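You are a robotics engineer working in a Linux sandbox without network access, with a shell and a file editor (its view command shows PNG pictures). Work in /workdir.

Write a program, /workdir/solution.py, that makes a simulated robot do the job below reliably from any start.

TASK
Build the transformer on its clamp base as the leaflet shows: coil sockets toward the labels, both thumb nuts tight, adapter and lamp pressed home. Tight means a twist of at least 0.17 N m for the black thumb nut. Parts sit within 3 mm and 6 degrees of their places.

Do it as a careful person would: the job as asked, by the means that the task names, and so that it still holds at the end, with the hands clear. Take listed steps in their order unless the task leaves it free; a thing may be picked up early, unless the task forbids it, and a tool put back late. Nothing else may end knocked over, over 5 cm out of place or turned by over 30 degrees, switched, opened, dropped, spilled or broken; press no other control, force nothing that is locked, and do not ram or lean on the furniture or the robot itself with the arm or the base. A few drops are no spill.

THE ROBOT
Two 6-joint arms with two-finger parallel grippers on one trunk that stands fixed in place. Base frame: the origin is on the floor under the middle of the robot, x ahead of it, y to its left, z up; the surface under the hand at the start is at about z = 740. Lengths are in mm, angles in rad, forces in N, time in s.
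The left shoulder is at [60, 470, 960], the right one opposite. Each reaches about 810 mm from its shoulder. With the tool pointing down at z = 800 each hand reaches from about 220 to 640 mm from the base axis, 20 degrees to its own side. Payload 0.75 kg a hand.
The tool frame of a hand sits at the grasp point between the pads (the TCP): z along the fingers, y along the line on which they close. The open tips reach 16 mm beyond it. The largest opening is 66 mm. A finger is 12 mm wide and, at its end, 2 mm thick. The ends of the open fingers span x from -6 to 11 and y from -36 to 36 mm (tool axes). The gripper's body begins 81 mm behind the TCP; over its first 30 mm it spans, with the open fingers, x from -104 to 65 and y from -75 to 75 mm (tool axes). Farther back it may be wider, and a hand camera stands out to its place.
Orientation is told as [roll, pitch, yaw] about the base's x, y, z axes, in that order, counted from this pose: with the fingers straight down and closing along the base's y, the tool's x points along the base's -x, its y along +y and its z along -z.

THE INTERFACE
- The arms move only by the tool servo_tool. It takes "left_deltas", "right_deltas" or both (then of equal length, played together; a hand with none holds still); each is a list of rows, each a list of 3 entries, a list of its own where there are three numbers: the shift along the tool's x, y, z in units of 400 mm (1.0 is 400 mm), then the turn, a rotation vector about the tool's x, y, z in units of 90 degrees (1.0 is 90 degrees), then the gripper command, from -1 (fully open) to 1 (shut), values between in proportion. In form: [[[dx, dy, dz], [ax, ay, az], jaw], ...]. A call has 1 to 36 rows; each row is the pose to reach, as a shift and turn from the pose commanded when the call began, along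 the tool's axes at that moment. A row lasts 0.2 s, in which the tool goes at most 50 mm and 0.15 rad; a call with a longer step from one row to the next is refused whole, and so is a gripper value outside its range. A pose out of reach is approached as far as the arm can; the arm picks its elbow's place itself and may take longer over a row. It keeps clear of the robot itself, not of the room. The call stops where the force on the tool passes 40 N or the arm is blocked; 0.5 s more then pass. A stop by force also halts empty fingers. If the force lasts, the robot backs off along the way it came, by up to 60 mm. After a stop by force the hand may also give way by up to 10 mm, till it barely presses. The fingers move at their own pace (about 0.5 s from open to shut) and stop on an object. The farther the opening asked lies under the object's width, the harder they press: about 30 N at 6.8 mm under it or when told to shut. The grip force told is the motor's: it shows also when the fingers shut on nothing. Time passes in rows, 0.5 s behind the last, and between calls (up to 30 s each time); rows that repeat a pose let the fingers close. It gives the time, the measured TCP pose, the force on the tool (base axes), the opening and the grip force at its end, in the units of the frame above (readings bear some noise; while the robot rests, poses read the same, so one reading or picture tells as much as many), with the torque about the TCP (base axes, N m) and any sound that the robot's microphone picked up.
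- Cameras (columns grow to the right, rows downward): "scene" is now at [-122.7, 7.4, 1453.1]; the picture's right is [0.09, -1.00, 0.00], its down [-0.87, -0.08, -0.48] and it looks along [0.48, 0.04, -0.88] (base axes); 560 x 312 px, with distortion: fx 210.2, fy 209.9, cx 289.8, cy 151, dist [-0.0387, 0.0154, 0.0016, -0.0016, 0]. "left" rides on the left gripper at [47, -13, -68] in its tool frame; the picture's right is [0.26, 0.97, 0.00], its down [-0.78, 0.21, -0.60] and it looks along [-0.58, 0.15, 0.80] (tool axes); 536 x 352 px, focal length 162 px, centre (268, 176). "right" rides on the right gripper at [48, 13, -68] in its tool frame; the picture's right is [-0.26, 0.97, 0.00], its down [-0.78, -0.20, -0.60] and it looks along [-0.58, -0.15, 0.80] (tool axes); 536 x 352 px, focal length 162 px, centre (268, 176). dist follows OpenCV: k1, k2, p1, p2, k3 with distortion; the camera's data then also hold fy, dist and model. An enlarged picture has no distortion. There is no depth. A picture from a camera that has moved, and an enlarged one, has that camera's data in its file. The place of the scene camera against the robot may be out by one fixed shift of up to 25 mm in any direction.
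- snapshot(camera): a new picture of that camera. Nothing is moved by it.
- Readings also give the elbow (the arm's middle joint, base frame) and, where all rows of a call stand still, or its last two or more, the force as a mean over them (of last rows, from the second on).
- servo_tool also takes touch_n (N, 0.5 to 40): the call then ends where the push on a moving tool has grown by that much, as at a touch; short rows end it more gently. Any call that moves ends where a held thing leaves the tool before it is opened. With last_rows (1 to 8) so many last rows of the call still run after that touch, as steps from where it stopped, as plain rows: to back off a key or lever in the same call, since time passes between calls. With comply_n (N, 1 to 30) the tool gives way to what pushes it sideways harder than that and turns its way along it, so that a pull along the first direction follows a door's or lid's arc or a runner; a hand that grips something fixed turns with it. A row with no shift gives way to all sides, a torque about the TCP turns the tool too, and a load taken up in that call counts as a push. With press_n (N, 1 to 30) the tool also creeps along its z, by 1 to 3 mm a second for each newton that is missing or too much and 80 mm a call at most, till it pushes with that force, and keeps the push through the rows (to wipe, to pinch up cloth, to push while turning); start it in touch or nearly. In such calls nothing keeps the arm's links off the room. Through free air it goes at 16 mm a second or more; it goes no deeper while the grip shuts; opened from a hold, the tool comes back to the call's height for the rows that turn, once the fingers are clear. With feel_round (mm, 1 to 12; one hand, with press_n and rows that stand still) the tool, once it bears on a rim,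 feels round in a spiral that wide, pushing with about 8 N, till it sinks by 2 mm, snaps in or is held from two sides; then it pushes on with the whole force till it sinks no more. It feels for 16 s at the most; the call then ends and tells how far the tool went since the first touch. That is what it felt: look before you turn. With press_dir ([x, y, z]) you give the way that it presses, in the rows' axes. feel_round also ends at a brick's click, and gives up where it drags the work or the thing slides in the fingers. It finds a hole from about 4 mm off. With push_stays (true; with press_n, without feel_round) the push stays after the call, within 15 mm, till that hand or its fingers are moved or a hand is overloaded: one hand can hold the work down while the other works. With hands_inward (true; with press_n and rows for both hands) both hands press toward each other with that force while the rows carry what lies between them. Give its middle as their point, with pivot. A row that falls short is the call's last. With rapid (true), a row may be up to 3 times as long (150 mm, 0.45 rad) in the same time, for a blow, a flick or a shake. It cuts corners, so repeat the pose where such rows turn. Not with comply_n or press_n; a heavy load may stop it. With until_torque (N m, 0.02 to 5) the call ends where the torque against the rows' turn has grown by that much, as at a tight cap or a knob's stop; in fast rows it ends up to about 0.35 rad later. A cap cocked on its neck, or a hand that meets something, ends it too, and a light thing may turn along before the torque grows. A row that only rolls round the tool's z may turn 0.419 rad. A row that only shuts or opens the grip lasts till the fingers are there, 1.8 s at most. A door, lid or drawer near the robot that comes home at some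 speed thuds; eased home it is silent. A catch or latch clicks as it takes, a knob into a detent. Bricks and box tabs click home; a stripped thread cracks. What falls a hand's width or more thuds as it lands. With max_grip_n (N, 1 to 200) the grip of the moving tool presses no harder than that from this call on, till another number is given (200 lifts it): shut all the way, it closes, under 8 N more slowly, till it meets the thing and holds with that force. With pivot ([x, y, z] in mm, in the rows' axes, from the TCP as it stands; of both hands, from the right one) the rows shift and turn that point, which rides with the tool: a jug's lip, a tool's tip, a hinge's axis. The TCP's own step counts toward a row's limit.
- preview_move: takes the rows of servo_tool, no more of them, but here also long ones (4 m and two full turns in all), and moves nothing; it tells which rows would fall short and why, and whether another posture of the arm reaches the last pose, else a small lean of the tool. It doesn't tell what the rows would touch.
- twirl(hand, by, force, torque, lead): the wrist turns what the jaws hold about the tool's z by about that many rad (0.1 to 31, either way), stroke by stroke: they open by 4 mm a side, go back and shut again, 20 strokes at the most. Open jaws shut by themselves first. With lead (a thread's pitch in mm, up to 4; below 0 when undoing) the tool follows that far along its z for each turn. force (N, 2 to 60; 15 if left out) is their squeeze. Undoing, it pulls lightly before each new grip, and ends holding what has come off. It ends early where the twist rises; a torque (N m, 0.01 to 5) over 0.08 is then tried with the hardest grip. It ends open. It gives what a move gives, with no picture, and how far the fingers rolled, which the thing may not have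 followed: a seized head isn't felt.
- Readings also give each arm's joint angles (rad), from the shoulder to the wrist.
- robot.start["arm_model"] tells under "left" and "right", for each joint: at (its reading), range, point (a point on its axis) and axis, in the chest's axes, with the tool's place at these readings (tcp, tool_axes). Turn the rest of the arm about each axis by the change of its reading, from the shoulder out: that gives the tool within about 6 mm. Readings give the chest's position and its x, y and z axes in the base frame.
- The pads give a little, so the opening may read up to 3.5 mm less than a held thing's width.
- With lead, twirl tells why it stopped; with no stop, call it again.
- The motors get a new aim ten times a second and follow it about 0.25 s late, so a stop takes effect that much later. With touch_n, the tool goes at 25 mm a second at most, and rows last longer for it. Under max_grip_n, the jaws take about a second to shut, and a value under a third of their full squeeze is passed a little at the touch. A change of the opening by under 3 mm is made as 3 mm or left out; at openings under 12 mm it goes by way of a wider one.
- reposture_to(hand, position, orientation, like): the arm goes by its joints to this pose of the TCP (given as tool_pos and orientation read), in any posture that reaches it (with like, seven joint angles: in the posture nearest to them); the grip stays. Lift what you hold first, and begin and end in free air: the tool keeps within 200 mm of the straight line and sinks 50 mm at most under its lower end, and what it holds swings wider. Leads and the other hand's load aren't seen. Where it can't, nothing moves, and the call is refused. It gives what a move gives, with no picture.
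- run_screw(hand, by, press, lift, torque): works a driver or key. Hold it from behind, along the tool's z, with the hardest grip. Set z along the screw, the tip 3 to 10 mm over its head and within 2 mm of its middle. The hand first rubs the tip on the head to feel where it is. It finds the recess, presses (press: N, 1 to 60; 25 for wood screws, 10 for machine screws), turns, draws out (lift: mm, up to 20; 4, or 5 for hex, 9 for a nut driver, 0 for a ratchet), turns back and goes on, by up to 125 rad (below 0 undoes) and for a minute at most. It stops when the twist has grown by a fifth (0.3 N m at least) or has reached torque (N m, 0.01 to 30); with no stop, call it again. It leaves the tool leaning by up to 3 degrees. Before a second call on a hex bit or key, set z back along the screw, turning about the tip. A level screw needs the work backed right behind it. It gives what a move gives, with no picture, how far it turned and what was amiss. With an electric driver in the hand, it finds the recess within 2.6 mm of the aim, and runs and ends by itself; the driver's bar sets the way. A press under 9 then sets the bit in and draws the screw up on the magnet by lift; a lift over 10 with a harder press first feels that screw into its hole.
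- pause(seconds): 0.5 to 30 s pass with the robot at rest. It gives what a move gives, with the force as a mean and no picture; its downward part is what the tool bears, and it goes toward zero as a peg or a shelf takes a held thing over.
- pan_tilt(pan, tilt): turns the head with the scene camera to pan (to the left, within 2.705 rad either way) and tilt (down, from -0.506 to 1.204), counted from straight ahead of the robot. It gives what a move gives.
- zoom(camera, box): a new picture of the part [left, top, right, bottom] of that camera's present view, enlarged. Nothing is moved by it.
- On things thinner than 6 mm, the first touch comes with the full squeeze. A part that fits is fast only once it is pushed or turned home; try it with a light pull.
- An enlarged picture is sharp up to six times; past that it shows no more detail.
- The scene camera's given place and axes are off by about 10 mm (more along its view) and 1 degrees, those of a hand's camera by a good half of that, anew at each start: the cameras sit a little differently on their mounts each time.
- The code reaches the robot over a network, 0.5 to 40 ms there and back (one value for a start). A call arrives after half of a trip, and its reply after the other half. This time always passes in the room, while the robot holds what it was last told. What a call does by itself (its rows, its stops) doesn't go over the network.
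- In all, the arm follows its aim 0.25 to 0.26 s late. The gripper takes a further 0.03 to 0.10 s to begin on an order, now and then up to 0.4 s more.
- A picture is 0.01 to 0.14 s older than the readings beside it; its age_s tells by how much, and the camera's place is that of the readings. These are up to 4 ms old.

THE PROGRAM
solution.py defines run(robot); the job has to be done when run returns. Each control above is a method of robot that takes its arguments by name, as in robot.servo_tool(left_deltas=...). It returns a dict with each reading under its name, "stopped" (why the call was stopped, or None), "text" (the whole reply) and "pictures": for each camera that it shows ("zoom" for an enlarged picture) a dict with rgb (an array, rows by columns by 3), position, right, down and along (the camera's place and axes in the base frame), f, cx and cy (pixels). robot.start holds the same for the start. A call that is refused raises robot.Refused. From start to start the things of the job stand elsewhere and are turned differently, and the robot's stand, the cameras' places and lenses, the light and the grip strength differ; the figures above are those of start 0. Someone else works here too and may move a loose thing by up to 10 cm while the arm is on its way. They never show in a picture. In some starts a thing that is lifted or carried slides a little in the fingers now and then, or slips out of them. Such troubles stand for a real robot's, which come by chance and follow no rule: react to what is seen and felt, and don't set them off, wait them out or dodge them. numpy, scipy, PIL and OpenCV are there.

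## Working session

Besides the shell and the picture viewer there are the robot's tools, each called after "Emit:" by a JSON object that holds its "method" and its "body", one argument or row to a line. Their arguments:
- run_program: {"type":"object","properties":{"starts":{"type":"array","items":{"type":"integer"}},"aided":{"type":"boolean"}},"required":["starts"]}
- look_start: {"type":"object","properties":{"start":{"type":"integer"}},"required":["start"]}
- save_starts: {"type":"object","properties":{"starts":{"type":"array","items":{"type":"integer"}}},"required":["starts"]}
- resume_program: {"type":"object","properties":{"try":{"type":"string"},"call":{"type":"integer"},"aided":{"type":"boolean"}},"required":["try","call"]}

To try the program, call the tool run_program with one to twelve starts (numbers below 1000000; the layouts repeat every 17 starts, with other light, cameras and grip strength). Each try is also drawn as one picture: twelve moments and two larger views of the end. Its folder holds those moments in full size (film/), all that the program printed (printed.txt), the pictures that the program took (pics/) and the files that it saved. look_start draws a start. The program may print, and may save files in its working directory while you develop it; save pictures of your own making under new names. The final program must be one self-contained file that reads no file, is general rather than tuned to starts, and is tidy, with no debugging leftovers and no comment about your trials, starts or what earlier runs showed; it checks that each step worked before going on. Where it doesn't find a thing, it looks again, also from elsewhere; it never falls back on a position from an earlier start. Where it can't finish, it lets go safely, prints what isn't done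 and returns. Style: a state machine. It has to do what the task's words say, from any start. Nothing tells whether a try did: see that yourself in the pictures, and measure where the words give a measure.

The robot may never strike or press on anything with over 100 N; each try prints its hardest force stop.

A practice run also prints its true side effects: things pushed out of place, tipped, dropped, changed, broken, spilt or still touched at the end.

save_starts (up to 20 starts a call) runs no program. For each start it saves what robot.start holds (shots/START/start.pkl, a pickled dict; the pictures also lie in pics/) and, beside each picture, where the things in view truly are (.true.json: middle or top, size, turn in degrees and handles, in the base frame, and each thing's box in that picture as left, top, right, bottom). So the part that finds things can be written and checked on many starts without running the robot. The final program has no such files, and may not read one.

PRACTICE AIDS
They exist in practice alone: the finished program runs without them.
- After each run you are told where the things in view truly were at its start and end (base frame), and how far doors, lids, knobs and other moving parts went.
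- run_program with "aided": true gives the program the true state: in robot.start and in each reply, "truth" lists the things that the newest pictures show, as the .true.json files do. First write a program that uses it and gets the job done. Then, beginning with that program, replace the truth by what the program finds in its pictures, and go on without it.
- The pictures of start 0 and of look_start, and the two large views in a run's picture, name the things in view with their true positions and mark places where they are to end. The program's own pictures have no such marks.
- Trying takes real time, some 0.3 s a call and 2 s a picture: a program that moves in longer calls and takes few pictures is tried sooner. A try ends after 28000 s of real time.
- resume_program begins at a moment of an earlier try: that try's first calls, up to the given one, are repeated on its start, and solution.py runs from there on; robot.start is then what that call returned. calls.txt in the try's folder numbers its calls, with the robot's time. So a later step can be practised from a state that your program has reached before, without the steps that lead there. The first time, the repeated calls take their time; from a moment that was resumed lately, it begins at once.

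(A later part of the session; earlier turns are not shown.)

Emit:
{"method": "run_program", "body": {
  "starts": [1,2,3,4,5,6,8,10],
  "aided": true
}}

```text
start 1: the program ran to its end; ended at 1024 s after 935 calls; force stops 0; side effects: tf lamp is still touched; picture: runs/033_start1/film.png
truly, at the start (base frame, mm): horseshoe core middle [308.0, -2.0, 775.0], turned 85.0 degrees; iron yoke middle [640.0, 185.0, 750.0], turned -91.0 degrees; clamp bar middle [572.0, 215.0, 764.0], turned -90.0 degrees; blue coil middle [482.0, -230.0, 771.0], turned -90.0 degrees; red coil middle [355.0, -307.0, 769.0], turned -31.0 degrees; black thumb nut middle [488.0, -173.0, 756.0], turned -48.0 degrees; black thumb nut middle [395.0, -220.0, 756.0], turned 90.0 degrees; coax adapter middle [446.0, -328.0, 748.0], turned 158.0 degrees; white lamp module middle [644.0, -246.0, 748.0], turned -44.0 degrees; clamp base middle [495.0, 20.0, 813.0], turned -90.0 degrees; transformer kit board middle [485.0, 20.0, 754.0], turned -90.0 degrees
truly, at the end (base frame, mm): horseshoe core middle [495.0, 21.0, 798.0], turned 90.0 degrees; iron yoke middle [496.0, 20.0, 843.0], turned -90.0 degrees; clamp bar middle [495.0, 20.0, 858.0], turned -90.0 degrees; blue coil middle [482.0, 55.0, 805.0], turned -89.0 degrees; red coil middle [483.0, -14.0, 805.0], turned -90.0 degrees; black thumb nut middle [494.0, 102.0, 871.0], turned -87.0 degrees; black thumb nut middle [494.0, -62.0, 871.0], turned -57.0 degrees; coax adapter middle [458.0, 54.0, 815.0], turned 91.0 degrees; white lamp module middle [295.0, -469.0, 1067.0], turned 89.0 degrees; orange resistor module middle [578.0, 548.0, 767.0], turned -90.0 degrees; brown resistor module middle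 [579.0, 593.0, 767.0], turned -90.0 degrees; transistor module middle [579.0, 638.0, 767.0], turned -90.0 degrees
blue coil: the left arm was stopped: stopped in row 6 (left hand): the held thing left the tool; the commanded pose is now the measured one
lamp: it does not go down
lamp: it does not go down
lamp: no free path for the right arm
lamp: no free path for the right arm
lamp: no free path for the right arm
lamp: no free path for the right arm
lamp: no free path for the right arm
lamp: no free path for the right arm
lamp: no free path for the right arm
lamp: no free path for the right arm
lamp: no free path for the right arm
lamp: no free path for the right arm
lamp: no free path for the right arm
lamp: no free path for the right arm
lamp: no free path for the right arm
lamp: no free path for the right arm
lamp: no free path for the right arm
lamp: no free path for the right arm
lamp: no free path for the right arm
lamp: no free path for the right arm
lamp: no free path for the right arm
lamp: no free path for the right arm
lamp: no free path for the right arm
lamp: no free path for the right arm
Not done: lamp

start 2: the program ran to its end; ended at 339 s after 281 calls; force stops 0; side effects: none; picture: runs/033_start2/film.png
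truly, at the start (base frame, mm): horseshoe core middle [500.0, 215.0, 784.0], turned -90.0 degrees; iron yoke middle [323.0, 224.0, 750.0], turned -76.0 degrees; clamp bar middle [572.0, 215.0, 764.0], turned -90.0 degrees; blue coil middle [469.0, -227.0, 771.0], turned 136.0 degrees; red coil middle [635.0, -190.0, 768.0], turned 180.0 degrees; black thumb nut middle [353.0, -153.0, 756.0], turned 128.0 degrees; black thumb nut middle [384.0, -262.0, 756.0], turned -161.0 degrees; coax adapter middle [575.0, -241.0, 779.0], turned -90.0 degrees; white lamp module middle [647.0, -281.0, 748.0], turned -111.0 degrees; clamp base middle [495.0, 20.0, 813.0], turned -90.0 degrees; transformer kit board middle [485.0, 20.0, 754.0], turned -90.0 degrees
truly, at the end (base frame, mm): horseshoe core middle [500.0, 215.0, 784.0], turned -90.0 degrees; iron yoke middle [323.0, 224.0, 750.0], turned -76.0 degrees; clamp bar middle [572.0, 215.0, 764.0], turned -90.0 degrees; blue coil middle [469.0, -227.0, 771.0], turned 136.0 degrees; red coil middle [635.0, -190.0, 768.0], turned 180.0 degrees; black thumb nut middle [353.0, -153.0, 756.0], turned 128.0 degrees; black thumb nut middle [384.0, -262.0, 756.0], turned -161.0 degrees; coax adapter middle [575.0, -241.0, 779.0], turned -90.0 degrees; white lamp module middle [647.0, -281.0, 748.0], turned -111.0 degrees; orange resistor module middle [578.0, 548.0, 767.0], turned -90.0 degrees; brown resistor module middle [579.0, 593.0, 767.0], turned -90.0 degrees; transistor module middle [579.0, 638.0, 767.0], turned -90.0 degrees
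core: it is not where it was
core: it is not where it was
core: it is not where it was
core: it is not where it was
core: it is not where it was
core: it is not where it was
core: it is not where it was
core: it is not where it was
core: it is not where it was
core: it is not where it was
core: it is not where it was
core: it is not where it was
Not done: core, blue coil, red coil, yoke, bar, thumb nut, thumb nut, adapter, lamp

start 3: the program ran to its end; ended at 1156 s after 1026 calls; force stops 0; side effects: none; picture: runs/033_start3/film.png
truly, at the start (base frame, mm): horseshoe core middle [613.0, -40.0, 750.0], turned -87.0 degrees; iron yoke middle [408.0, 176.0, 759.0], turned 161.0 degrees; clamp bar middle [522.0, 165.0, 764.0], turned -90.0 degrees; blue coil middle [432.0, -280.0, 771.0], turned -90.0 degrees; red coil middle [655.0, -188.0, 762.0], turned -157.0 degrees; black thumb nut middle [272.0, -159.0, 747.0], turned 11.0 degrees; black thumb nut middle [345.0, -270.0, 756.0], turned 90.0 degrees; coax adapter middle [370.0, -336.0, 757.0], turned -126.0 degrees; white lamp module middle [559.0, -206.0, 757.0], turned 77.0 degrees; clamp base middle [445.0, -30.0, 813.0], turned -90.0 degrees; transformer kit board middle [435.0, -30.0, 754.0], turned -90.0 degrees; transformer leaflet middle [752.0, 125.0, 873.0], turned -86.0 degrees; orange resistor module middle [528.0, 498.0, 767.0], turned -90.0 degrees
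truly, at the end (base frame, mm): horseshoe core middle [444.0, -31.0, 798.0], turned -90.0 degrees; iron yoke middle [447.0, -32.0, 843.0], turned -90.0 degrees; clamp bar middle [444.0, -31.0, 858.0], turned -90.0 degrees; blue coil middle [431.0, 4.0, 805.0], turned -90.0 degrees; red coil middle [431.0, -67.0, 805.0], turned -89.0 degrees; black thumb nut middle [444.0, 51.0, 871.0], turned -175.0 degrees; black thumb nut middle [444.0, -113.0, 871.0], turned 105.0 degrees; coax adapter middle [407.0, 4.0, 815.0], turned 90.0 degrees; white lamp module middle [407.0, -68.0, 817.0], turned 91.0 degrees; orange resistor module middle [528.0, 498.0, 767.0], turned -90.0 degrees; brown resistor module middle [529.0, 543.0, 767.0], turned -90.0 degrees; transistor module middle [529.0, 588.0, 767.0], turned -90.0 degrees; link module middle [579.0, 498.0, 767.0], turned -90.0 degrees; link module middle [580.0, 543.0, 767.0], turned -90.0 degrees; orange resistor module middle [580.0, 588.0, 767.0], turned -90.0 degrees
core: it does not go down
thumb nut: it does not go down
thumb nut: it does not go down
lamp: it is not where it was
The transformer is built.

start 4: the program ran to its end; ended at 1027 s after 880 calls; force stops 0; side effects: none; picture: runs/033_start4/film.png
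truly, at the start (base frame, mm): horseshoe core middle [617.0, 148.0, 750.0], turned 93.0 degrees; iron yoke middle [412.0, 285.0, 759.0], turned -108.0 degrees; clamp bar middle [522.0, 265.0, 764.0], turned -90.0 degrees; blue coil middle [432.0, -180.0, 771.0], turned -90.0 degrees; red coil middle [432.0, -95.0, 771.0], turned -90.0 degrees; black thumb nut middle [636.0, -120.0, 747.0], turned -30.0 degrees; black thumb nut middle [345.0, -170.0, 756.0], turned 90.0 degrees; coax adapter middle [461.0, -257.0, 753.0], turned -151.0 degrees; white lamp module middle [608.0, -199.0, 748.0], turned 150.0 degrees; clamp base middle [445.0, 70.0, 813.0], turned -90.0 degrees; transformer kit board middle [435.0, 70.0, 754.0], turned -90.0 degrees
truly, at the end (base frame, mm): horseshoe core middle [444.0, 70.0, 798.0], turned 90.0 degrees; iron yoke middle [446.0, 69.0, 843.0], turned -90.0 degrees; clamp bar middle [444.0, 70.0, 858.0], turned 90.0 degrees; blue coil middle [431.0, 105.0, 805.0], turned -90.0 degrees; red coil middle [432.0, 34.0, 805.0], turned -90.0 degrees; black thumb nut middle [444.0, 152.0, 871.0], turned -108.0 degrees; black thumb nut middle [444.0, -12.0, 871.0], turned -79.0 degrees; coax adapter middle [407.0, 106.0, 815.0], turned 90.0 degrees; white lamp module middle [407.0, 34.0, 817.0], turned 90.0 degrees; orange resistor module middle [528.0, 598.0, 767.0], turned -90.0 degrees; brown resistor module middle [529.0, 643.0, 767.0], turned -90.0 degrees; link module middle [579.0, 598.0, 767.0], turned -90.0 degrees; transistor module middle [529.0, 688.0, 767.0], turned -90.0 degrees
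core: the left arm was stopped: stopped in row 5 (left hand): the held thing left the tool; the commanded pose is now the measured one
The transformer is built.

start 5: the program ran to its end; ended at 1021 s after 892 calls; force stops 0; side effects: none; picture: runs/033_start5/film.png
truly, at the start (base frame, mm): horseshoe core middle [400.0, 315.0, 784.0], turned -90.0 degrees; iron yoke middle [275.0, 347.0, 759.0], turned 105.0 degrees; clamp bar middle [472.0, 315.0, 764.0], turned -90.0 degrees; blue coil middle [382.0, -130.0, 771.0], turned -90.0 degrees; red coil middle [382.0, -45.0, 771.0], turned -90.0 degrees; black thumb nut middle [504.0, -50.0, 756.0], turned 75.0 degrees; black thumb nut middle [295.0, -120.0, 756.0], turned 90.0 degrees; coax adapter middle [398.0, -233.0, 748.0], turned 82.0 degrees; white lamp module middle [450.0, -51.0, 757.0], turned -47.0 degrees; transformer leaflet middle [659.0, 282.0, 873.0], turned -84.0 degrees; clamp base middle [395.0, 120.0, 813.0], turned -90.0 degrees; transformer kit board middle [385.0, 120.0, 754.0], turned -90.0 degrees; orange resistor module middle [478.0, 648.0, 767.0], turned -90.0 degrees; link module middle [529.0, 648.0, 767.0], turned -90.0 degrees; transistor module middle [580.0, 648.0, 767.0], turned -90.0 degrees; brown resistor module middle [479.0, 693.0, 767.0], turned -90.0 degrees
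truly, at the end (base frame, mm): horseshoe core middle [394.0, 120.0, 798.0], turned -90.0 degrees; iron yoke middle [397.0, 120.0, 843.0], turned 90.0 degrees; clamp bar middle [394.0, 120.0, 858.0], turned -90.0 degrees; blue coil middle [381.0, 156.0, 805.0], turned -91.0 degrees; red coil middle [381.0, 86.0, 805.0], turned -91.0 degrees; black thumb nut middle [395.0, 202.0, 871.0], turned 133.0 degrees; black thumb nut middle [394.0, 38.0, 871.0], turned 31.0 degrees; coax adapter middle [357.0, 157.0, 815.0], turned 89.0 degrees; white lamp module middle [357.0, 86.0, 817.0], turned 89.0 degrees; orange resistor module middle [478.0, 648.0, 767.0], turned -90.0 degrees; brown resistor module middle [479.0, 693.0, 767.0], turned -90.0 degrees; link module middle [529.0, 648.0, 767.0], turned -90.0 degrees; link module middle [530.0, 693.0, 767.0], turned -90.0 degrees; transistor module middle [479.0, 738.0, 767.0], turned -90.0 degrees
The transformer is built.

start 6: the program ran to its end; ended at 1529 s after 2245 calls; force stops 0; side effects: none; picture: runs/033_start6/film.png
truly, at the start (base frame, mm): horseshoe core middle [431.0, 292.0, 784.0], turned 91.0 degrees; iron yoke middle [326.0, 249.0, 759.0], turned 22.0 degrees; clamp bar middle [522.0, 265.0, 764.0], turned -90.0 degrees; blue coil middle [432.0, -180.0, 771.0], turned -90.0 degrees; red coil middle [480.0, -94.0, 771.0], turned 178.0 degrees; black thumb nut middle [298.0, -296.0, 747.0], turned 159.0 degrees; black thumb nut middle [335.0, -213.0, 756.0], turned 73.0 degrees; coax adapter middle [509.0, -234.0, 757.0], turned 88.0 degrees; white lamp module middle [593.0, -123.0, 748.0], turned -164.0 degrees; clamp base middle [445.0, 70.0, 813.0], turned -90.0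 degrees; transformer kit board middle [435.0, 70.0, 754.0], turned -90.0 degrees
truly, at the end (base frame, mm): horseshoe core middle [445.0, 69.0, 798.0], turned -90.0 degrees; iron yoke middle [446.0, 68.0, 843.0], turned 90.0 degrees; clamp bar middle [445.0, 69.0, 858.0], turned -90.0 degrees; blue coil middle [433.0, 103.0, 805.0], turned -89.0 degrees; red coil middle [432.0, 34.0, 805.0], turned -90.0 degrees; black thumb nut middle [445.0, -13.0, 871.0], turned -179.0 degrees; black thumb nut middle [445.0, 151.0, 871.0], turned -93.0 degrees; coax adapter middle [509.0, -234.0, 757.0], turned 88.0 degrees; white lamp module middle [593.0, -123.0, 748.0], turned -164.0 degrees; clamp base middle [445.0, 69.0, 813.0], turned -90.0 degrees; transformer kit board middle [435.0, 70.0, 754.0], turned -90.0 degrees; transformer leaflet middle [745.0, 170.0, 873.0], turned -90.0 degrees; blue cloth middle [764.0, -225.0, 763.0], its own corners [[787.0, -183.0, 741.0], [835.0, -295.0, 746.0], [657.0, -260.0, 741.0], [706.0, -101.0, 747.0]], 20% lying open; orange resistor module middle [528.0, 598.0, 767.0], turned -90.0 degrees; brown resistor module middle [529.0, 643.0, 767.0], turned -90.0 degrees; link module middle [579.0, 598.0, 767.0], turned -90.0 degrees
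yoke: the left arm was stopped: stopped in row 8 (left hand): the held thing left the tool; the commanded pose is now the measured one
yoke: the yoke is not in sight
yoke: the yoke is not in sight
yoke: it is not where it was
yoke: the yoke is not in sight
yoke: the yoke is not in sight
yoke: the yoke is not in sight
yoke: the yoke is not in sight
yoke: the yoke is not in sight
yoke: the yoke is not in sight
yoke: the yoke is not in sight
yoke: the yoke is not in sight
yoke: the yoke is not in sight
yoke: the yoke is not in sight
yoke: the yoke is not in sight
yoke: the yoke is not in sight
yoke: the yoke is not in sight
yoke: the yoke is not in sight

start 8: the program ran to its end; ended at 1594 s after 1454 calls; force stops 0; side effects: none; picture: runs/033_start8/film.png
truly, at the start (base frame, mm): horseshoe core middle [452.0, 256.0, 784.0], turned 8.0 degrees; iron yoke middle [301.0, 202.0, 759.0], turned -106.0 degrees; clamp bar middle [522.0, 265.0, 764.0], turned -90.0 degrees; blue coil middle [412.0, -173.0, 771.0], turned 105.0 degrees; red coil middle [433.0, -95.0, 771.0], turned -90.0 degrees; black thumb nut middle [567.0, -92.0, 756.0], turned -164.0 degrees; black thumb nut middle [345.0, -170.0, 756.0], turned 90.0 degrees; coax adapter middle [461.0, -276.0, 748.0], turned -95.0 degrees; white lamp module middle [578.0, 51.0, 755.0], turned 2.0 degrees; clamp base middle [445.0, 70.0, 813.0], turned -90.0 degrees; transformer kit board middle [435.0, 70.0, 754.0], turned -90.0 degrees; transformer leaflet middle [731.0, 128.0, 873.0], turned -91.0 degrees; orange resistor module middle [528.0, 598.0, 767.0], turned -90.0 degrees; link module middle [579.0, 598.0, 767.0], turned -90.0 degrees; transistor module middle [630.0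, 598.0, 767.0], turned -90.0 degrees; brown resistor module middle [528.0, 643.0, 767.0], turned -90.0 degrees
truly, at the end (base frame, mm): horseshoe core middle [445.0, 70.0, 798.0], turned 91.0 degrees; iron yoke middle [446.0, 70.0, 843.0], turned 90.0 degrees; clamp bar middle [445.0, 70.0, 858.0], turned 90.0 degrees; blue coil middle [432.0, 105.0, 805.0], turned -91.0 degrees; red coil middle [433.0, 34.0, 805.0], turned -89.0 degrees; black thumb nut middle [445.0, 152.0, 871.0], turned 81.0 degrees; black thumb nut middle [445.0, -12.0, 871.0], turned 61.0 degrees; coax adapter middle [408.0, 106.0, 815.0], turned 89.0 degrees; white lamp module middle [348.0, -111.0, 766.0], turned -145.0 degrees; orange resistor module middle [528.0, 598.0, 767.0], turned -90.0 degrees; brown resistor module middle [528.0, 643.0, 767.0], turned -90.0 degrees; link module middle [579.0, 598.0, 767.0], turned -90.0 degrees; transistor module middle [528.0, 688.0, 767.0], turned -90.0 degrees
Not done: lamp

start 10: the program ran to its end; ended at 1179 s after 1022 calls; force stops 0; side effects: none; picture: runs/033_start10/film.png
truly, at the start (base frame, mm): horseshoe core middle [634.0, 253.0, 775.0], turned 89.0 degrees; iron yoke middle [490.0, 316.0, 759.0], turned 33.0 degrees; clamp bar middle [572.0, 315.0, 764.0], turned -90.0 degrees; blue coil middle [476.0, -127.0, 771.0], turned 2.0 degrees; red coil middle [482.0, -45.0, 771.0], turned -90.0 degrees; black thumb nut middle [365.0, -62.0, 756.0], turned 45.0 degrees; black thumb nut middle [407.0, -110.0, 756.0], turned -18.0 degrees; coax adapter middle [490.0, -188.0, 757.0], turned 165.0 degrees; white lamp module middle [633.0, -94.0, 754.0], turned -20.0 degrees; clamp base middle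 [495.0, 120.0, 813.0], turned -90.0 degrees; transformer kit board middle [485.0, 120.0, 754.0], turned -90.0 degrees; transformer leaflet middle [783.0, 199.0, 873.0], turned -84.0 degrees; orange resistor module middle [578.0, 648.0, 767.0], turned -90.0 degrees
truly, at the end (base frame, mm): horseshoe core middle [492.0, 122.0, 798.0], turned 89.0 degrees; iron yoke middle [496.0, 121.0, 843.0], turned -91.0 degrees; clamp bar middle [492.0, 121.0, 858.0], turned -91.0 degrees; blue coil middle [480.0, 158.0, 805.0], turned -93.0 degrees; red coil middle [478.0, 88.0, 805.0], turned -92.0 degrees; black thumb nut middle [494.0, 203.0, 871.0], turned -167.0 degrees; black thumb nut middle [490.0, 39.0, 871.0], turned -119.0 degrees; coax adapter middle [456.0, 159.0, 815.0], turned 87.0 degrees; white lamp module middle [454.0, 89.0, 819.0], turned 88.0 degrees
yoke: it does not go down
lamp: it is not where it was
lamp: it has slid in the fingers
The transformer is built.
```

```bash
cd /workdir && ls && wc -l src/*.py && cat build.sh && cat dev/main.py && ls runs | tail -12 && tail -5 tmp/top.txt
```

```text
__pycache__
build.sh
dev
exp
pics
runs
shots
solution.py
src
start0
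tmp
tools.py
   201 src/a_geom.py
   186 src/b_parts.py
   214 src/c_vision.py
   118 src/d_belief.py
   346 src/e_arm.py
   402 src/f_plan.py
    62 src/g_eyes.py
   152 src/h_search.py
   215 src/i_bench.py
   594 src/j_job.py
  2490 total
#!/bin/bash
# usage: build.sh [extra files]
cd /workdir && cat src/*.py "$@" > solution.py && python -m py_compile solution.py && wc -l solution.py
RESUME = None
MAX_CALLS = 2200
TRUE_NAMES = {'core': 'horseshoe core', 'yoke': 'iron yoke', 'bar': 'clamp bar', 'blue coil': 'blue coil', 'red coil': 'red coil', 'thumb nut': 'black thumb nut', 'adapter': 'coax adapter', 'lamp': 'white lamp module'}
def truth_off(job):
    """true offset of the part's middle from its seat, in the base's axes"""
    try:
        b = RB.truth['clamp base'][0]; B = pose(np.r_[b['centre'][:2], 749], rot_z(b['yaw'] * DEG))
        seat = job.step.seat; h = job.step.holder
        for s in job.steps[::-1]:
            if s.part is h: seat = s.seat @ seat; h = s.holder
        want = apply(seat, job.part.shape.middle)
        t = min(RB.truth[TRUE_NAMES[job.part.name]], key=lambda t: norm(apply(inv(B), t['centre']) - want))
        return f"T{(apply(inv(B), t['centre']) - want).round(0)} y{t['yaw'] - b['yaw']:.0f} t{t['tilt']}"
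    except Exception as e:
        return ''
def run(robot):
    rb = begin(robot)
    try:
        if RESUME:
            job = restore(glob.glob('/workdir/runs/' + RESUME + '*')[0]); state = getattr(job, job.state)
        else:
            job = Job(rb); state = job.start
        while state and rb.calls < MAX_CALLS:
            job.state = state.__name__; say('==', job.state, f'({time.time() - rb.t0:.0f})')
            if job.state in ('choose', 'align', 'search', 'run_down', 'tighten', 'press'): checkpoint(job, job.state)
            try:
                state = state()
            except (Setback, robot.Refused) as e:
                say('SETBACK', job.part.name, e); state = job.after_setback(state, e)
    except Exception:
        say('CRASH', traceback.format_exc()); raise
    finally:
        rb.save()
030_start7
030_start9
031_start2
032_start2
033_start1
033_start10
033_start2
033_start3
033_start4
033_start5
033_start6
033_start8
Mem:            3984         409        3250          13         595        3574
%Cpu(s):  0.0 us,  0.0 sy,  0.0 ni,100.0 id,  0.0 wa,  0.0 hi,  0.0 si,  0.0 st 
    1 root      10 -10   65976  13872   9960 S   0.0   0.3   1:35.20 process_a+
    2 root      20   0       0      0      0 S   0.0   0.0   0:00.00 kthreadd
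    3 root      20   0       0      0      0 S   0.0   0.0   0:00.00 pool_work+
```

```bash
cd /workdir && cat src/j_job.py
```

```text
# ---------------------------------------------------------------------------
# The leaflet's steps
# ---------------------------------------------------------------------------

class Step:
    """A part, the thing that takes it, and its seat on that thing.

    depth: the height over the seat at which it enters its guide.  stop: the height at which it stands
    until it is fastened.  play: how far it is usually off when seated, and slack: how far it may seem
    to be, in mm and degrees.  layer: it covers lower layers."""

    def __init__(self, part, holder, seat, depth, play, slack, layer=None, stop=0.0):
        self.part, self.holder, self.seat = part, holder, pose(seat)
        self.depth, self.play, self.slack, self.layer, self.stop = depth, play, slack, layer, stop
        self.fast, self.done, self.misplaced = False, False, False
        self.tries, self.turned = 0, 0.0

    @property
    def goal(self):
        return self.holder.place @ self.seat

    @property
    def built(self):
        return self.part.known and self.part.parent is self.holder

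    def twin(self):
        """Of the turns that leave the part the same, the one that brings it nearest to its seat."""
        return max(self.part.kind.twins, key=lambda R: np.trace(self.goal[:3, :3].T @ self.part.place[:3, :3] @ R))

    def offset(self):
        """How the part is off its seat, along the seat's axes."""
        off = change_between(self.goal, self.part.place @ pose(rotation=self.twin()))
        off[5] *= self.part.kind is not NUT
        return off

    def near(self):
        off = self.offset()
        return norm(off[:2]) < 10 and norm(off[3:]) < 12 * DEG and -8 < off[2] < self.depth + 3

    def entered(self):
        if self.fast or self.turned > 2 * np.pi:
            return self.near()
        off = self.offset()
        return (norm(off[:2]) < self.slack[0] and abs(off[5]) < self.slack[1] * DEG and norm(off[3:5]) < 6 * DEG
                and -5 < off[2] < max(self.depth - 3, 2))

    def confirm(self):
        """Takes in that the part is in its guide, and notes whether that completes the step."""
        self.part.flip(self.twin())
        self.done = self.fast and self.offset()[2] < 3.5 if self.stop else self.offset()[2] < 2
        if self.done or self.stop:
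            (shift, yaw), tilt = self.play, 1 if self.stop else 0.15
            self.part.tie(self.seat, spread((shift, shift, 0.2 if self.done else 6), (tilt, tilt, yaw)))

    def lose(self):
        self.part.hang_on(None)
        self.fast, self.done = False, False

    def covers(self, other):
        return self.built and None not in (self.layer, other.layer) and self.layer > other.layer

    def awkwardness(self, T):
        """A cost for tool poses at the seat: what is screwed or pressed is best held from above."""
        lean = np.arccos(np.clip(-T[:, 2, 2], -1, 1))
        return lean ** 2 if self.stop else np.zeros(len(T))


def leaflet_steps(things):
    _, _, base, red, blue, bar, core, yoke, lamp, adapter, *nuts = things
    return [Step(core, base, (0, 0, POCKET_FLOOR + 35), 19, (0.5, 0.5), (4, 4), layer=0),
            Step(blue, core, (-LEG_X, 0, 7), 50, (0.5, 2), (4, 7), layer=1),
            Step(red, core, (LEG_X, 0, 7), 50, (0.5, 2), (4, 7), layer=1),
            Step(yoke, core, (0, 0, 45), 0, (3, 5), (2.2, 4), layer=2),
            Step(bar, base, (0, 0, 109), 24, (0.6, 0.4), (4, 2.5), layer=3),
            Step(nuts[0], base, (-POST_X, 0, 121.5), 14, (0.3, 60), (4, 1), stop=5.5),
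            Step(nuts[1], base, (POST_X, 0, 121.5), 14, (0.3, 60), (4, 1), stop=5.5),
            Step(adapter, blue, (0, SOCKET_Y, 11.5), 15, (0.5, 1), (4, 7), stop=6),
            Step(lamp, red, (0, SOCKET_Y, 11.5), 15, (0.5, 1), (4, 7), stop=6)]


# ---------------------------------------------------------------------------
# The job: a state machine. Each state is a method that returns the next one.
# ---------------------------------------------------------------------------

class Job:
    MAX_TRIES = 24  # grasps and setbacks for one step
    HEAD_POSES = ((0.0, 0.85), (0.15, 0.8), (-0.15, 0.9))
    NUT_OPENING = 42.0  # mm
    LIGHT_GRIP, FULL_GRIP = 10, 200  # N
    SNUG, TIGHT = 0.18, 0.36  # N m as read, with up to 0.1 of the wrist's own friction
    THREAD = 38.0  # rad that a nut turns before it bears on the bar
    PUSHES = (10, 17, 24, 31)  # N
    FEELERS = np.array([(0, 0, 0), (0, 0, 0), (0, 1.4, 0), (0, -1.4, 0), (1.4, 0, 0), (-1.4, 0, 0)])  # mm beside a guide

    def __init__(self, robot):
        self.bench = Bench(robot)
        self.steps = leaflet_steps(self.bench.things)
        self.step, self.arm, self.transfer = self.steps[0], self.bench.arms[0], None
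        self.calibrated, self.mishaps, self.aside = False, 0, np.zeros(3)

    @property
    def part(self):
        return self.step.part

    @property
    def camera(self):
        return self.bench.eyes[self.arm]

    def after_setback(self, state, trouble):
        print(f"{self.part.name}: {trouble}")
        self.step.tries += 1
        self.mishaps += 1
        if state == self.finish:
            return self.report
        if state == self.give_up:
            return self.finish
        return self.recover if self.step.tries <= self.MAX_TRIES else self.give_up

    # Looking and deciding

    def start(self):
        for arm in self.bench.arms:
            arm.take_over()
        return self.search

    def search(self):
        """Looks over the table with the arms out of the way, and closer for what the next step needs."""
        bench = self.bench
        for arm in bench.arms:
            bench.park(arm)
        if not bench.board.known:
            bench.aim_head(*self.HEAD_POSES[self.step.tries % len(self.HEAD_POSES)])
        bench.survey()
        if not bench.board.known:
            raise Setback("the board is not in sight")
        if bench.base.known and not self.calibrated:
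            for arm in bench.arms[::-1]:
                bench.calibrate(arm)
            self.calibrated = True
        self.pick_step()
        for thing in (bench.base, self.part):
            if not thing.known and not bench.hunt(thing):
                bench.decoys.clear()
                raise Setback(f"the {thing.name} is not in sight")
        return self.check

    def check(self):
        """Looks from close by whether the part put on last sits in its place, and the loose yoke in its own."""
        bench = self.bench
        clamped = any(step.turned for step in self.steps)
        verdicts = {step: [] for step in self.steps
                    if step.built and (not step.done or step.part.kind is YOKE and not clamped)}
        for step in verdicts:
            step.part.doubt(spread(1.2, 1.2))
        looks = 0
        for arm, yaw in itertools.product(sorted(bench.arms, key=lambda arm: arm is not self.arm), (25, 65, -10)):
            unsure = [step for step, said in verdicts.items() if "in" not in said and len(said) < 2]
            if not unsure or looks == 4:
                break
            parts = [step.part for step in unsure]
            if bench.view_from(arm, np.mean([part.middle for part in parts], 0), 180, yaw, leans=(30, 45, 15, 0)):
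                looks += 1
                seen = bench.measure_assembly(bench.eyes[arm], [bench.base] + parts)
                if seen[bench.base] == 0:
                    raise Setback("the base is not where it was")
                say('  check', *[f'{s.part.name} {seen[s.part] and round(seen[s.part], 2)} {dq(s.offset())}' for s in unsure], truth_off(self))  #dev
                for step in unsure:
                    if seen[step.part] == 0:
                        verdicts[step].append("gone")
                    elif (seen[step.part] or 0) > 0.38:
                        verdicts[step].append("in" if step.entered() else "off")
        for step, said in verdicts.items():
            if "in" in said or not said and step.entered():
                step.confirm()
            elif len(said) > 1 or not step.done:
                step.lose()
                step.misplaced = step.part.known = "off" in said
        return self.choose

    def pick_step(self):
        """Takes up the first step that is not done; a post gets the nearest nut that is free."""
        self.step = step = next((step for step in self.steps if not step.done), self.step)
        if step.part.kind is NUT and not step.built:
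            rival = next(other for other in self.steps if other.part.kind is NUT and other is not step)
            distances = [norm(nut.middle - step.goal[:3, 3]) if nut.known else np.inf for nut in (step.part, rival.part)]
            if distances[1] < distances[0] and not rival.built:
                step.part, rival.part = rival.part, step.part

    def choose(self):
        """Decides what to do next, and with which hand and grasp."""
        bench = self.bench
        self.pick_step()
        step = self.step
        if step.done:
            return self.finish
        step.tries += 1
        if step.tries > self.MAX_TRIES:
            return self.give_up
        if not (self.part.known and bench.base.known and self.calibrated):
            return self.search
        if not step.built and not step.misplaced and step.near():
            self.part.hang_on(step.holder)
            return self.check
        if self.part.kind is NUT and step.built:
            return self.run_down
        bench.lay_on_ground(self.part)
        in_the_way = [other for other in self.steps if other.covers(step)]
        self.step = in_the_way[-1] if in_the_way else step
        space = Space(bench.others(self.part))
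        self.transfer = not in_the_way and plan_transfer(space, bench.arms, step) or plan_removal(space, bench.arms, self.part)
        if not self.transfer:
            return self.inspect
        self.arm, self.mishaps = self.transfer.arm, 0
        say(self.part.name, self.arm.side, 'at', pq(self.part.place), 'grasp', pq(self.transfer.grasp), 'rest', self.transfer.rest is not None and pq(self.transfer.rest))  #dev
        return self.approach

    def inspect(self):
        """Takes a close look at a part that seems to lie where no hand can take it."""
        bench, point = self.bench, self.part.middle
        self.step.lose()
        for arm in sorted(bench.arms, key=lambda arm: norm(arm.root.place[:3, 3] - point)):
            if bench.view_from(arm, point, 200, (30, 75, -10)[self.step.tries % 3]):
                return self.find_nearby(arm, [])
        self.part.known = False
        raise Setback("it is out of reach")

    def find_nearby(self, arm, favourites):
        bench, part, point = self.bench, self.part, self.part.middle
        if not bench.locate_near(arm, part, point, part.shape.radius + 40, favourites):
            bench.decoys.append((part.kind, point))
            raise Setback("it is not where it was")
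        return self.choose

    # Picking up

    def approach(self):
        """Hovers over the part and makes sure that it lies as planned."""
        bench, arm, part = self.bench, self.arm, self.part
        bench.make_room_for(arm)
        space, planned = Space(bench.others()), part.place
        at_part = arm.posture_for(planned @ self.transfer.grasp)
        for height in (55, 75, 100, 130, 165):
            hover = raised(arm, at_part, height)
            points, room = body(arm, hover[None], FULL_OPENING)
            if not space.cramped(points, room + 6).any():
                break
        arm.travel(plan_path(space, arm, hover))
        arm.set_jaw(FULL_OPENING)
        part.doubt(spread((2, 2, 0.3), (1, 1, 3), planned))
        seen = bench.measure(self.camera, [part])[0] or 0
        if seen < (0.42 if part.seen_closely else 0.65):
            self.step.lose()
            return self.find_nearby(arm, [(part.place, spread(1, 2))] if seen else [])
        moved = change_between(planned, part.place)
        return self.grasp if norm(moved[:3]) < 3 and norm(moved[3:]) < 5 * DEG else self.choose

    def grasp(self):
        bench, arm, part, transfer = self.bench, self.arm, self.part, self.transfer
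        arm.set_jaw(transfer.opening)
        bench.go(arm, shifted(part.place @ transfer.grasp, 35 * UP))
        bench.see_fingers(arm)
        for height in (16, 0, 0):
            if bench.measure(self.camera, [part])[0] == 0:
                raise Setback("it is not where it was")
            target = shifted(part.place @ transfer.grasp, height * UP)
            say('  off', dq(change_between(target, arm.place)))  #dev
            if norm(change_between(target, arm.place)[:3]) > 2:
                arm.slide(target, 7, free=height > 0, dwell=1)
        arm.set_jaw(0, max_grip_n=self.FULL_GRIP)
        say('  width', arm.opening, transfer.width, arm.reply[arm.side + '_finger_force'])  #dev
        if not transfer.width - 4.5 < arm.opening < transfer.span + 2:
            arm.grudges.append(arm.place)
            raise Setback("it is not between the fingers")
        plugged = self.step.built and self.step.stop
        self.step.lose()
        self.step.misplaced, self.step.turned, self.aside, arm.sounds = False, 0.0, np.zeros(3), ""
        held = inv(arm.place) @ part.place
        skew = np.cross(held[:3, :3] @ transfer.axis, Y_AXIS)
        squared = ramp(arm.opening + 1.5, transfer.span, transfer.width) if transfer.span > transfer.width + 2 else 1
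        centre = apply(held, transfer.point)
        part.put(arm.tool, pose(centre * (1, 0, 1), turn(squared * skew)) @ pose(-centre) @ held, spread(0, norm(skew) / DEG / 3))
        arm.load, part.seen_closely = part, True
        self.loosen(1.5, 3)
        if plugged:
            part.flip(self.step.twin())
            return self.press
        bench.rise(arm)
        self.see_load(1, 3)
        say('  in hand', dq(change_between(transfer.grasp, inv(part.local))))  #dev
        return self.carry

    def loosen(self, shift, angle):
        """Allows for the held part's sliding (mm) and turning (degrees) between the pads."""
        across = adjoint(inv(self.part.local) @ pose(FINGERTIP - 5 * UP))
        self.part.doubt(across @ spread((shift, shift / 6, shift), (angle / 4, angle, angle / 6)) @ across.T)

    def holds_part(self):
        return self.arm.load is not None and self.arm.opening > self.transfer.width - 4.5

    def see_load(self, shift, angle, around=None):
        """Measures how the part sits in the fingers, and in the same picture the assembly around a thing."""
        bench, part = self.bench, self.part
        if not self.holds_part():
            raise Setback("it has slipped from the fingers")
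        self.loosen(shift, angle)
        if around:
            seen = bench.measure_assembly(self.camera, [part, around], [part])
        else:
            seen = {part: bench.measure(self.camera, [part])[0]}
        if seen[part] is not None and seen[part] < 0.4:
            self.loosen(6, 15)
            if bench.measure(self.camera, [part])[0] == 0:
                raise Setback("it has slid in the fingers")
        return seen

    def holds_firmly(self):
        """Whether the pads still cover enough of a part that is to be turned or pressed."""
        off = apply(self.part.local, self.transfer.point) - apply(inv(self.transfer.grasp), self.transfer.point)
        return not self.step.stop or (abs(off[0]) < 4.5 and off[2] < 4.5)

    # Putting down

    def carry(self):
        """Decides where the part can go with the grasp that the hand truly has."""
        arm, part, step, transfer = self.arm, self.part, self.step, self.transfer
        space, grasp = Space(self.bench.others()), inv(part.local)
        if transfer.to_seat and self.mishaps < 2 and self.holds_firmly():
            goals = np.array([step.goal @ pose(rotation=twin) @ grasp for twin in part.kind.twins])
            costs = posture_costs(space, arm, goals, arm.weight, transfer.span + RELEASE_PLAY, step.depth + 14, lenient=True)
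            if np.isfinite(costs.min()):
                twin = part.kind.twins[(costs + step.awkwardness(goals)).argmin()]
                part.flip(twin.T)
                transfer.grasp, transfer.point = pose(rotation=twin) @ transfer.grasp, twin @ transfer.point
                return self.align
        now = part.place[:3, :3]
        places = [] if transfer.rest is None else [transfer.rest]
        for turns in ([], [nearest_twin(part.kind, R, now) for R in part.kind.rests]):
            places += resting_places(space, part.kind, turns) if turns else []
            if places:
                costs = posture_costs(space, arm, np.array(places) @ grasp, arm.weight, transfer.span + RELEASE_PLAY, 30, lenient=True)
                if np.isfinite(costs.min()):
                    transfer.to_seat, transfer.rest = False, places[(costs - np.array(places)[:, 2, :3] @ now[2]).argmin()]
                    return self.set_down
        return self.abandon

    def set_down(self):
        bench, arm, part, rest = self.bench, self.arm, self.part, self.transfer.rest
        bench.go(arm, shifted(rest, 20 * UP) @ inv(part.local))
        self.see_load(2, 3)
        view = View(self.camera.enlarge(self.camera.size / 2, 1), self.camera.gain)
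        for thing in (bench.board, bench.base):
            bench.fit(self.camera, view, thing)
        arm.slide(shifted(rest, 5 * UP) @ inv(part.local), 7, dwell=1)
        arm.slide(shifted(rest, -2 * UP) @ inv(part.local), 3, free=False, dwell=1)
        self.let_go()
        part.put(None, pose(np.r_[part.place[:2, 3], rest[2, 3]], rest[:3, :3]), spread((2, 2, 0.3), (1, 1, 4), rest))
        bench.rise(arm)
        part.known = bench.measure(self.camera, [part])[0] != 0
        return self.choose

    def abandon(self):
        """Lowers the part as it is onto the freest spot of the board, and lets it settle as it will."""
        bench, arm, part = self.bench, self.arm, self.part
        space, skin = Space(bench.others()), apply(part.place, part.kind.skin)
        shifts = np.array([(x, y, 0.0) for x in range(-240, 241, 20) for y in range(-300, 301, 20)])
        hand, room = body(arm, arm.posture[None], arm.opening)
        points, room = np.vstack([skin, hand[0, :-8]]), np.r_[np.full(len(skin), 3), room[:-8]]
        for shift in shifts:
            shift[2] = (space.grown(points + shift, room) - points[:, 2]).max()
        goals = np.array([shifted(arm.place, shift) for shift in shifts])
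        costs = strain(arm.posture_for(goals), 0.08) + shifts[:, 2] / 3 + np.linalg.norm(goals[:, :2, 3] - (380, 0), axis=1) / 60
        bench.go(arm, shifted(goals[costs.argmin()], 15 * UP))
        arm.slide(goals[costs.argmin()], 4, free=False, dwell=1)
        self.let_go()
        part.known = False
        bench.rise(arm)
        return self.search

    def let_go(self):
        self.arm.set_jaw(self.transfer.span + RELEASE_PLAY)
        self.part.hang_on(None)
        self.arm.load = None

    # Fitting a part into its seat

    def tool_at(self, height):
        """The tool's pose that holds the part so high over its seat."""
        return self.step.goal @ pose(height * UP + self.aside) @ inv(self.part.local)

    def watch(self, shift=0.7, angle=1.0):
        """Measures the held part against its seat; returns how it is off."""
        bench, step = self.bench, self.step
        near = self.see_load(shift, angle, step.holder)
        far = bench.measure_assembly(bench.head, [self.part, step.holder], [self.part])
        if not any(seen[thing] for seen in (near, far) for thing in (bench.base, step.holder)):
            raise Setback("the base is not where it was")
        say('  off seat', dq(step.offset()), 'F', self.arm.reply[self.arm.side + '_ft_force'], truth_off(self))  #dev
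        return step.offset()

    def align(self):
        """Brings the part right over the mouth of its guide."""
        bench, arm, step = self.bench, self.arm, self.step
        self.aside = np.zeros(3)
        bench.go(arm, self.tool_at(step.depth + 16))
        before = self.part.local
        self.watch(2, 3)
        slid = change_between(before, self.part.local)
        if norm(slid[:3]) > 5 or norm(slid[3:]) > 6 * DEG:
            return self.carry
        for height in (9, 5, 2):
            arm.slide(self.tool_at(step.depth + height), 4, dwell=1)
            self.watch()
        return self.insert

    def insert(self):
        arm, step = self.arm, self.step
        if not any(node is step.holder and np.allclose(T, step.seat) for node, T, _ in self.part.haunts):
            self.part.haunts += [(step.holder, shifted(step.seat, height * UP), spread((2, 2, 3), 4))
                                 for height in {0, step.stop, step.depth}]
        if step.depth and not any(self.feel_into_guide(k) for k in range(len(self.FEELERS))):
            raise Setback("it comes down on the rim")
        arm.slide(self.tool_at(step.stop - 2), 4, free=False, dwell=1)
        height = self.watch()[2]
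        if not step.entered() or not step.stop and height > max(step.depth / 4, 2):
            raise Setback("it does not go down")
        return self.press if self.part.kind in (ADAPTER, LAMP) else self.release

    def feel_into_guide(self, attempt):
        """Lowers the part gently at or beside the mouth of its guide; returns whether it goes in."""
        arm, step = self.arm, self.step
        if attempt:
            self.aside = self.FEELERS[attempt]
            for height in (5, 2):
                arm.slide(self.tool_at(step.depth + height), 4, free=height < 5, dwell=1)
                self.watch()
        arm.slide(self.tool_at(step.depth - 6), 2, free=False, dwell=1)
        return self.watch()[2] < step.depth - 2.5

    def press(self):
        """Pushes a module down harder and harder until it snaps home."""
        arm, step = self.arm, self.step
        try:
            for push in self.PUSHES:
                arm.push = -push * UP
                arm.slide(self.tool_at(step.stop - 2), 2, free=False, dwell=2)
                say('  push', push, arm.reply[arm.side + '_ft_force'], arm.reply.get('heard'), truth_off(self))  #dev
                if "snap" in arm.sounds:
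                    break
                self.watch()
            else:
                step.fast = step.offset()[2] < 1.5
        except Setback as trouble:
            print(f"{self.part.name}: {trouble}")
        step.fast = step.fast or "snap" in arm.sounds
        arm.push = np.zeros(3)
        arm.grudges.append(arm.place)
        return self.release

    def release(self):
        bench, arm, step, part = self.bench, self.arm, self.step, self.part
        height = step.offset()[2]
        self.let_go()
        part.hang_on(step.holder)
        part.shift(np.r_[0, 0, -height / 2, 0, 0, 0])
        part.doubt(spread((0.7, 0.7, abs(height) / 2 + 1), 1))
        bench.rise(arm)
        bench.base.doubt(spread((1, 1, 0), (0, 0, 0.5)))
        seen = bench.measure_assembly(self.camera, [part, step.holder])[part]
        say('  released', dq(step.offset()), truth_off(self))  #dev
        return self.run_down if part.kind is NUT and seen and step.entered() else self.check

    # Screwing a nut

    def centre_on_nut(self, roll):
        """Brings the open fingers around the nut, with the last joint at the angle roll."""
        bench, arm, nut = self.bench, self.arm, self.part
        for _ in range(5):
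            nut.doubt(spread((0, 0, 0.5), 0))
            if bench.measure_assembly(self.camera, [bench.base, nut])[nut] == 0:
                raise Setback("it is not on its stud")
            T = turning_pose(arm, nut) @ pose(rotation=rot_z(roll))
            off = change_between(T, arm.place)
            if norm(off[:2]) < 0.9 and abs(off[2]) < 1.2:
                break
            arm.slide(shifted(T, 8 * UP * (off[2] < -15)), 5, dwell=1)

    def check_nut_grip(self):
        if not 20.5 < self.arm.opening < 27:
            raise Setback("it is not between the fingers")

    def run_down(self):
        """Spins the nut down its stud in long strokes with a light grip, until it is close over the bar."""
        bench, step, nut = self.bench, self.step, self.part
        if step.turned > 2.5 * self.THREAD:
            return self.give_up
        step.fast = False
        step.confirm()
        self.arm = arm = min(bench.arms, key=lambda arm: norm(arm.root.place[:2, 3] - nut.middle[:2]))
        bench.make_room_for(arm)
        bench.go(arm, shifted(turning_pose(arm, nut) @ pose(rotation=rot_z(-2)), 25 * UP))
        arm.set_jaw(self.NUT_OPENING)
        bench.see_fingers(arm)
        snug = False
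        while step.turned < self.THREAD - 5 and not snug:
            self.centre_on_nut(-2)
            arm.set_jaw(0, max_grip_n=self.LIGHT_GRIP)
            self.check_nut_grip()
            step.turned, step.tries = step.turned + 4, 0
            arm.roll(2)
            snug = arm.twist > self.SNUG
            say('  stroke twist', round(arm.twist, 2), arm.opening, 'h', step.offset()[2].round(1), truth_off(self))  #dev
            arm.squeeze(self.NUT_OPENING)
            arm.roll(-2)
            nut.shift(np.r_[-0.6 * UP, 0, 0, 0])
        return self.tighten

    def tighten(self):
        """Turns the nut on in small steps with the full grip, until it has twice resisted firmly."""
        arm = self.arm
        for _ in range(8):
            arm.roll(-1.3)
            self.centre_on_nut(-1.3)
            arm.set_jaw(0, max_grip_n=self.FULL_GRIP)
            self.step.turned += 2.6
            twists, angle = [0], -1.3
            while angle < 1.3 and not self.step.fast:
                self.check_nut_grip()
                angle += 0.07 if max(twists[-2:]) > self.SNUG else 0.2
                arm.roll(angle)
                twists.append(arm.twist)
                self.step.fast = sum(twist > self.TIGHT for twist in twists) >= 2
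            say('  tighten', np.round(twists[1:], 2), arm.opening, arm.reply.get('heard'), 'h', self.step.offset()[2].round(1), truth_off(self))  #dev
            arm.squeeze(self.NUT_OPENING)
            if self.step.fast:
                self.bench.rise(arm)
                return self.check
        raise Setback("it does not get tight")

    # Setbacks and the end

    def recover(self):
        """Frees the hand; then tries again with the part that it holds, or takes a fresh look."""
        bench, arm = self.bench, self.arm
        arm.push = np.zeros(3)
        if self.holds_part():
            if self.mishaps == 2:
                arm.grudges.append(arm.place)
            bench.rise(arm, 15)
            arm.take_over()
            if self.mishaps > 5:
                return self.abandon
            if bench.measure(bench.head, [bench.base])[0] == 0:
                bench.locate(bench.head, bench.head.panorama(bench.WORK_AREA, 1150), bench.base)
                bench.base.known = True
            self.see_load(2, 4)
            return self.carry
        if arm.load:
            arm.load.hang_on(None)
            arm.load.known, arm.load = False, None
        if arm.jaw < arm.opening - 1:
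            arm.squeeze(min(arm.opening + GRASP_PLAY, FULL_OPENING))
        if arm.place[2, 3] < BOARD_TOP + 180:
            bench.rise(arm)
        for arm in bench.arms:
            if not arm.synced:
                arm.take_over()
        return self.search

    def give_up(self):
        if self.holds_part():
            self.bench.rise(self.arm, 15)
            self.abandon()
        return self.finish

    def finish(self):
        for arm in self.bench.arms:
            self.bench.park(arm)
        return self.report

    def report(self):
        undone = [step.part.name for step in self.steps if not step.done]
        print("Not done: " + ", ".join(undone) if undone else "The transformer is built.")


def run(robot):
    job = Job(robot)
    state = job.start
    while state:
        try:
            state = state()
        except (Setback, robot.Refused) as trouble:
            state = job.after_setback(state, trouble)
```

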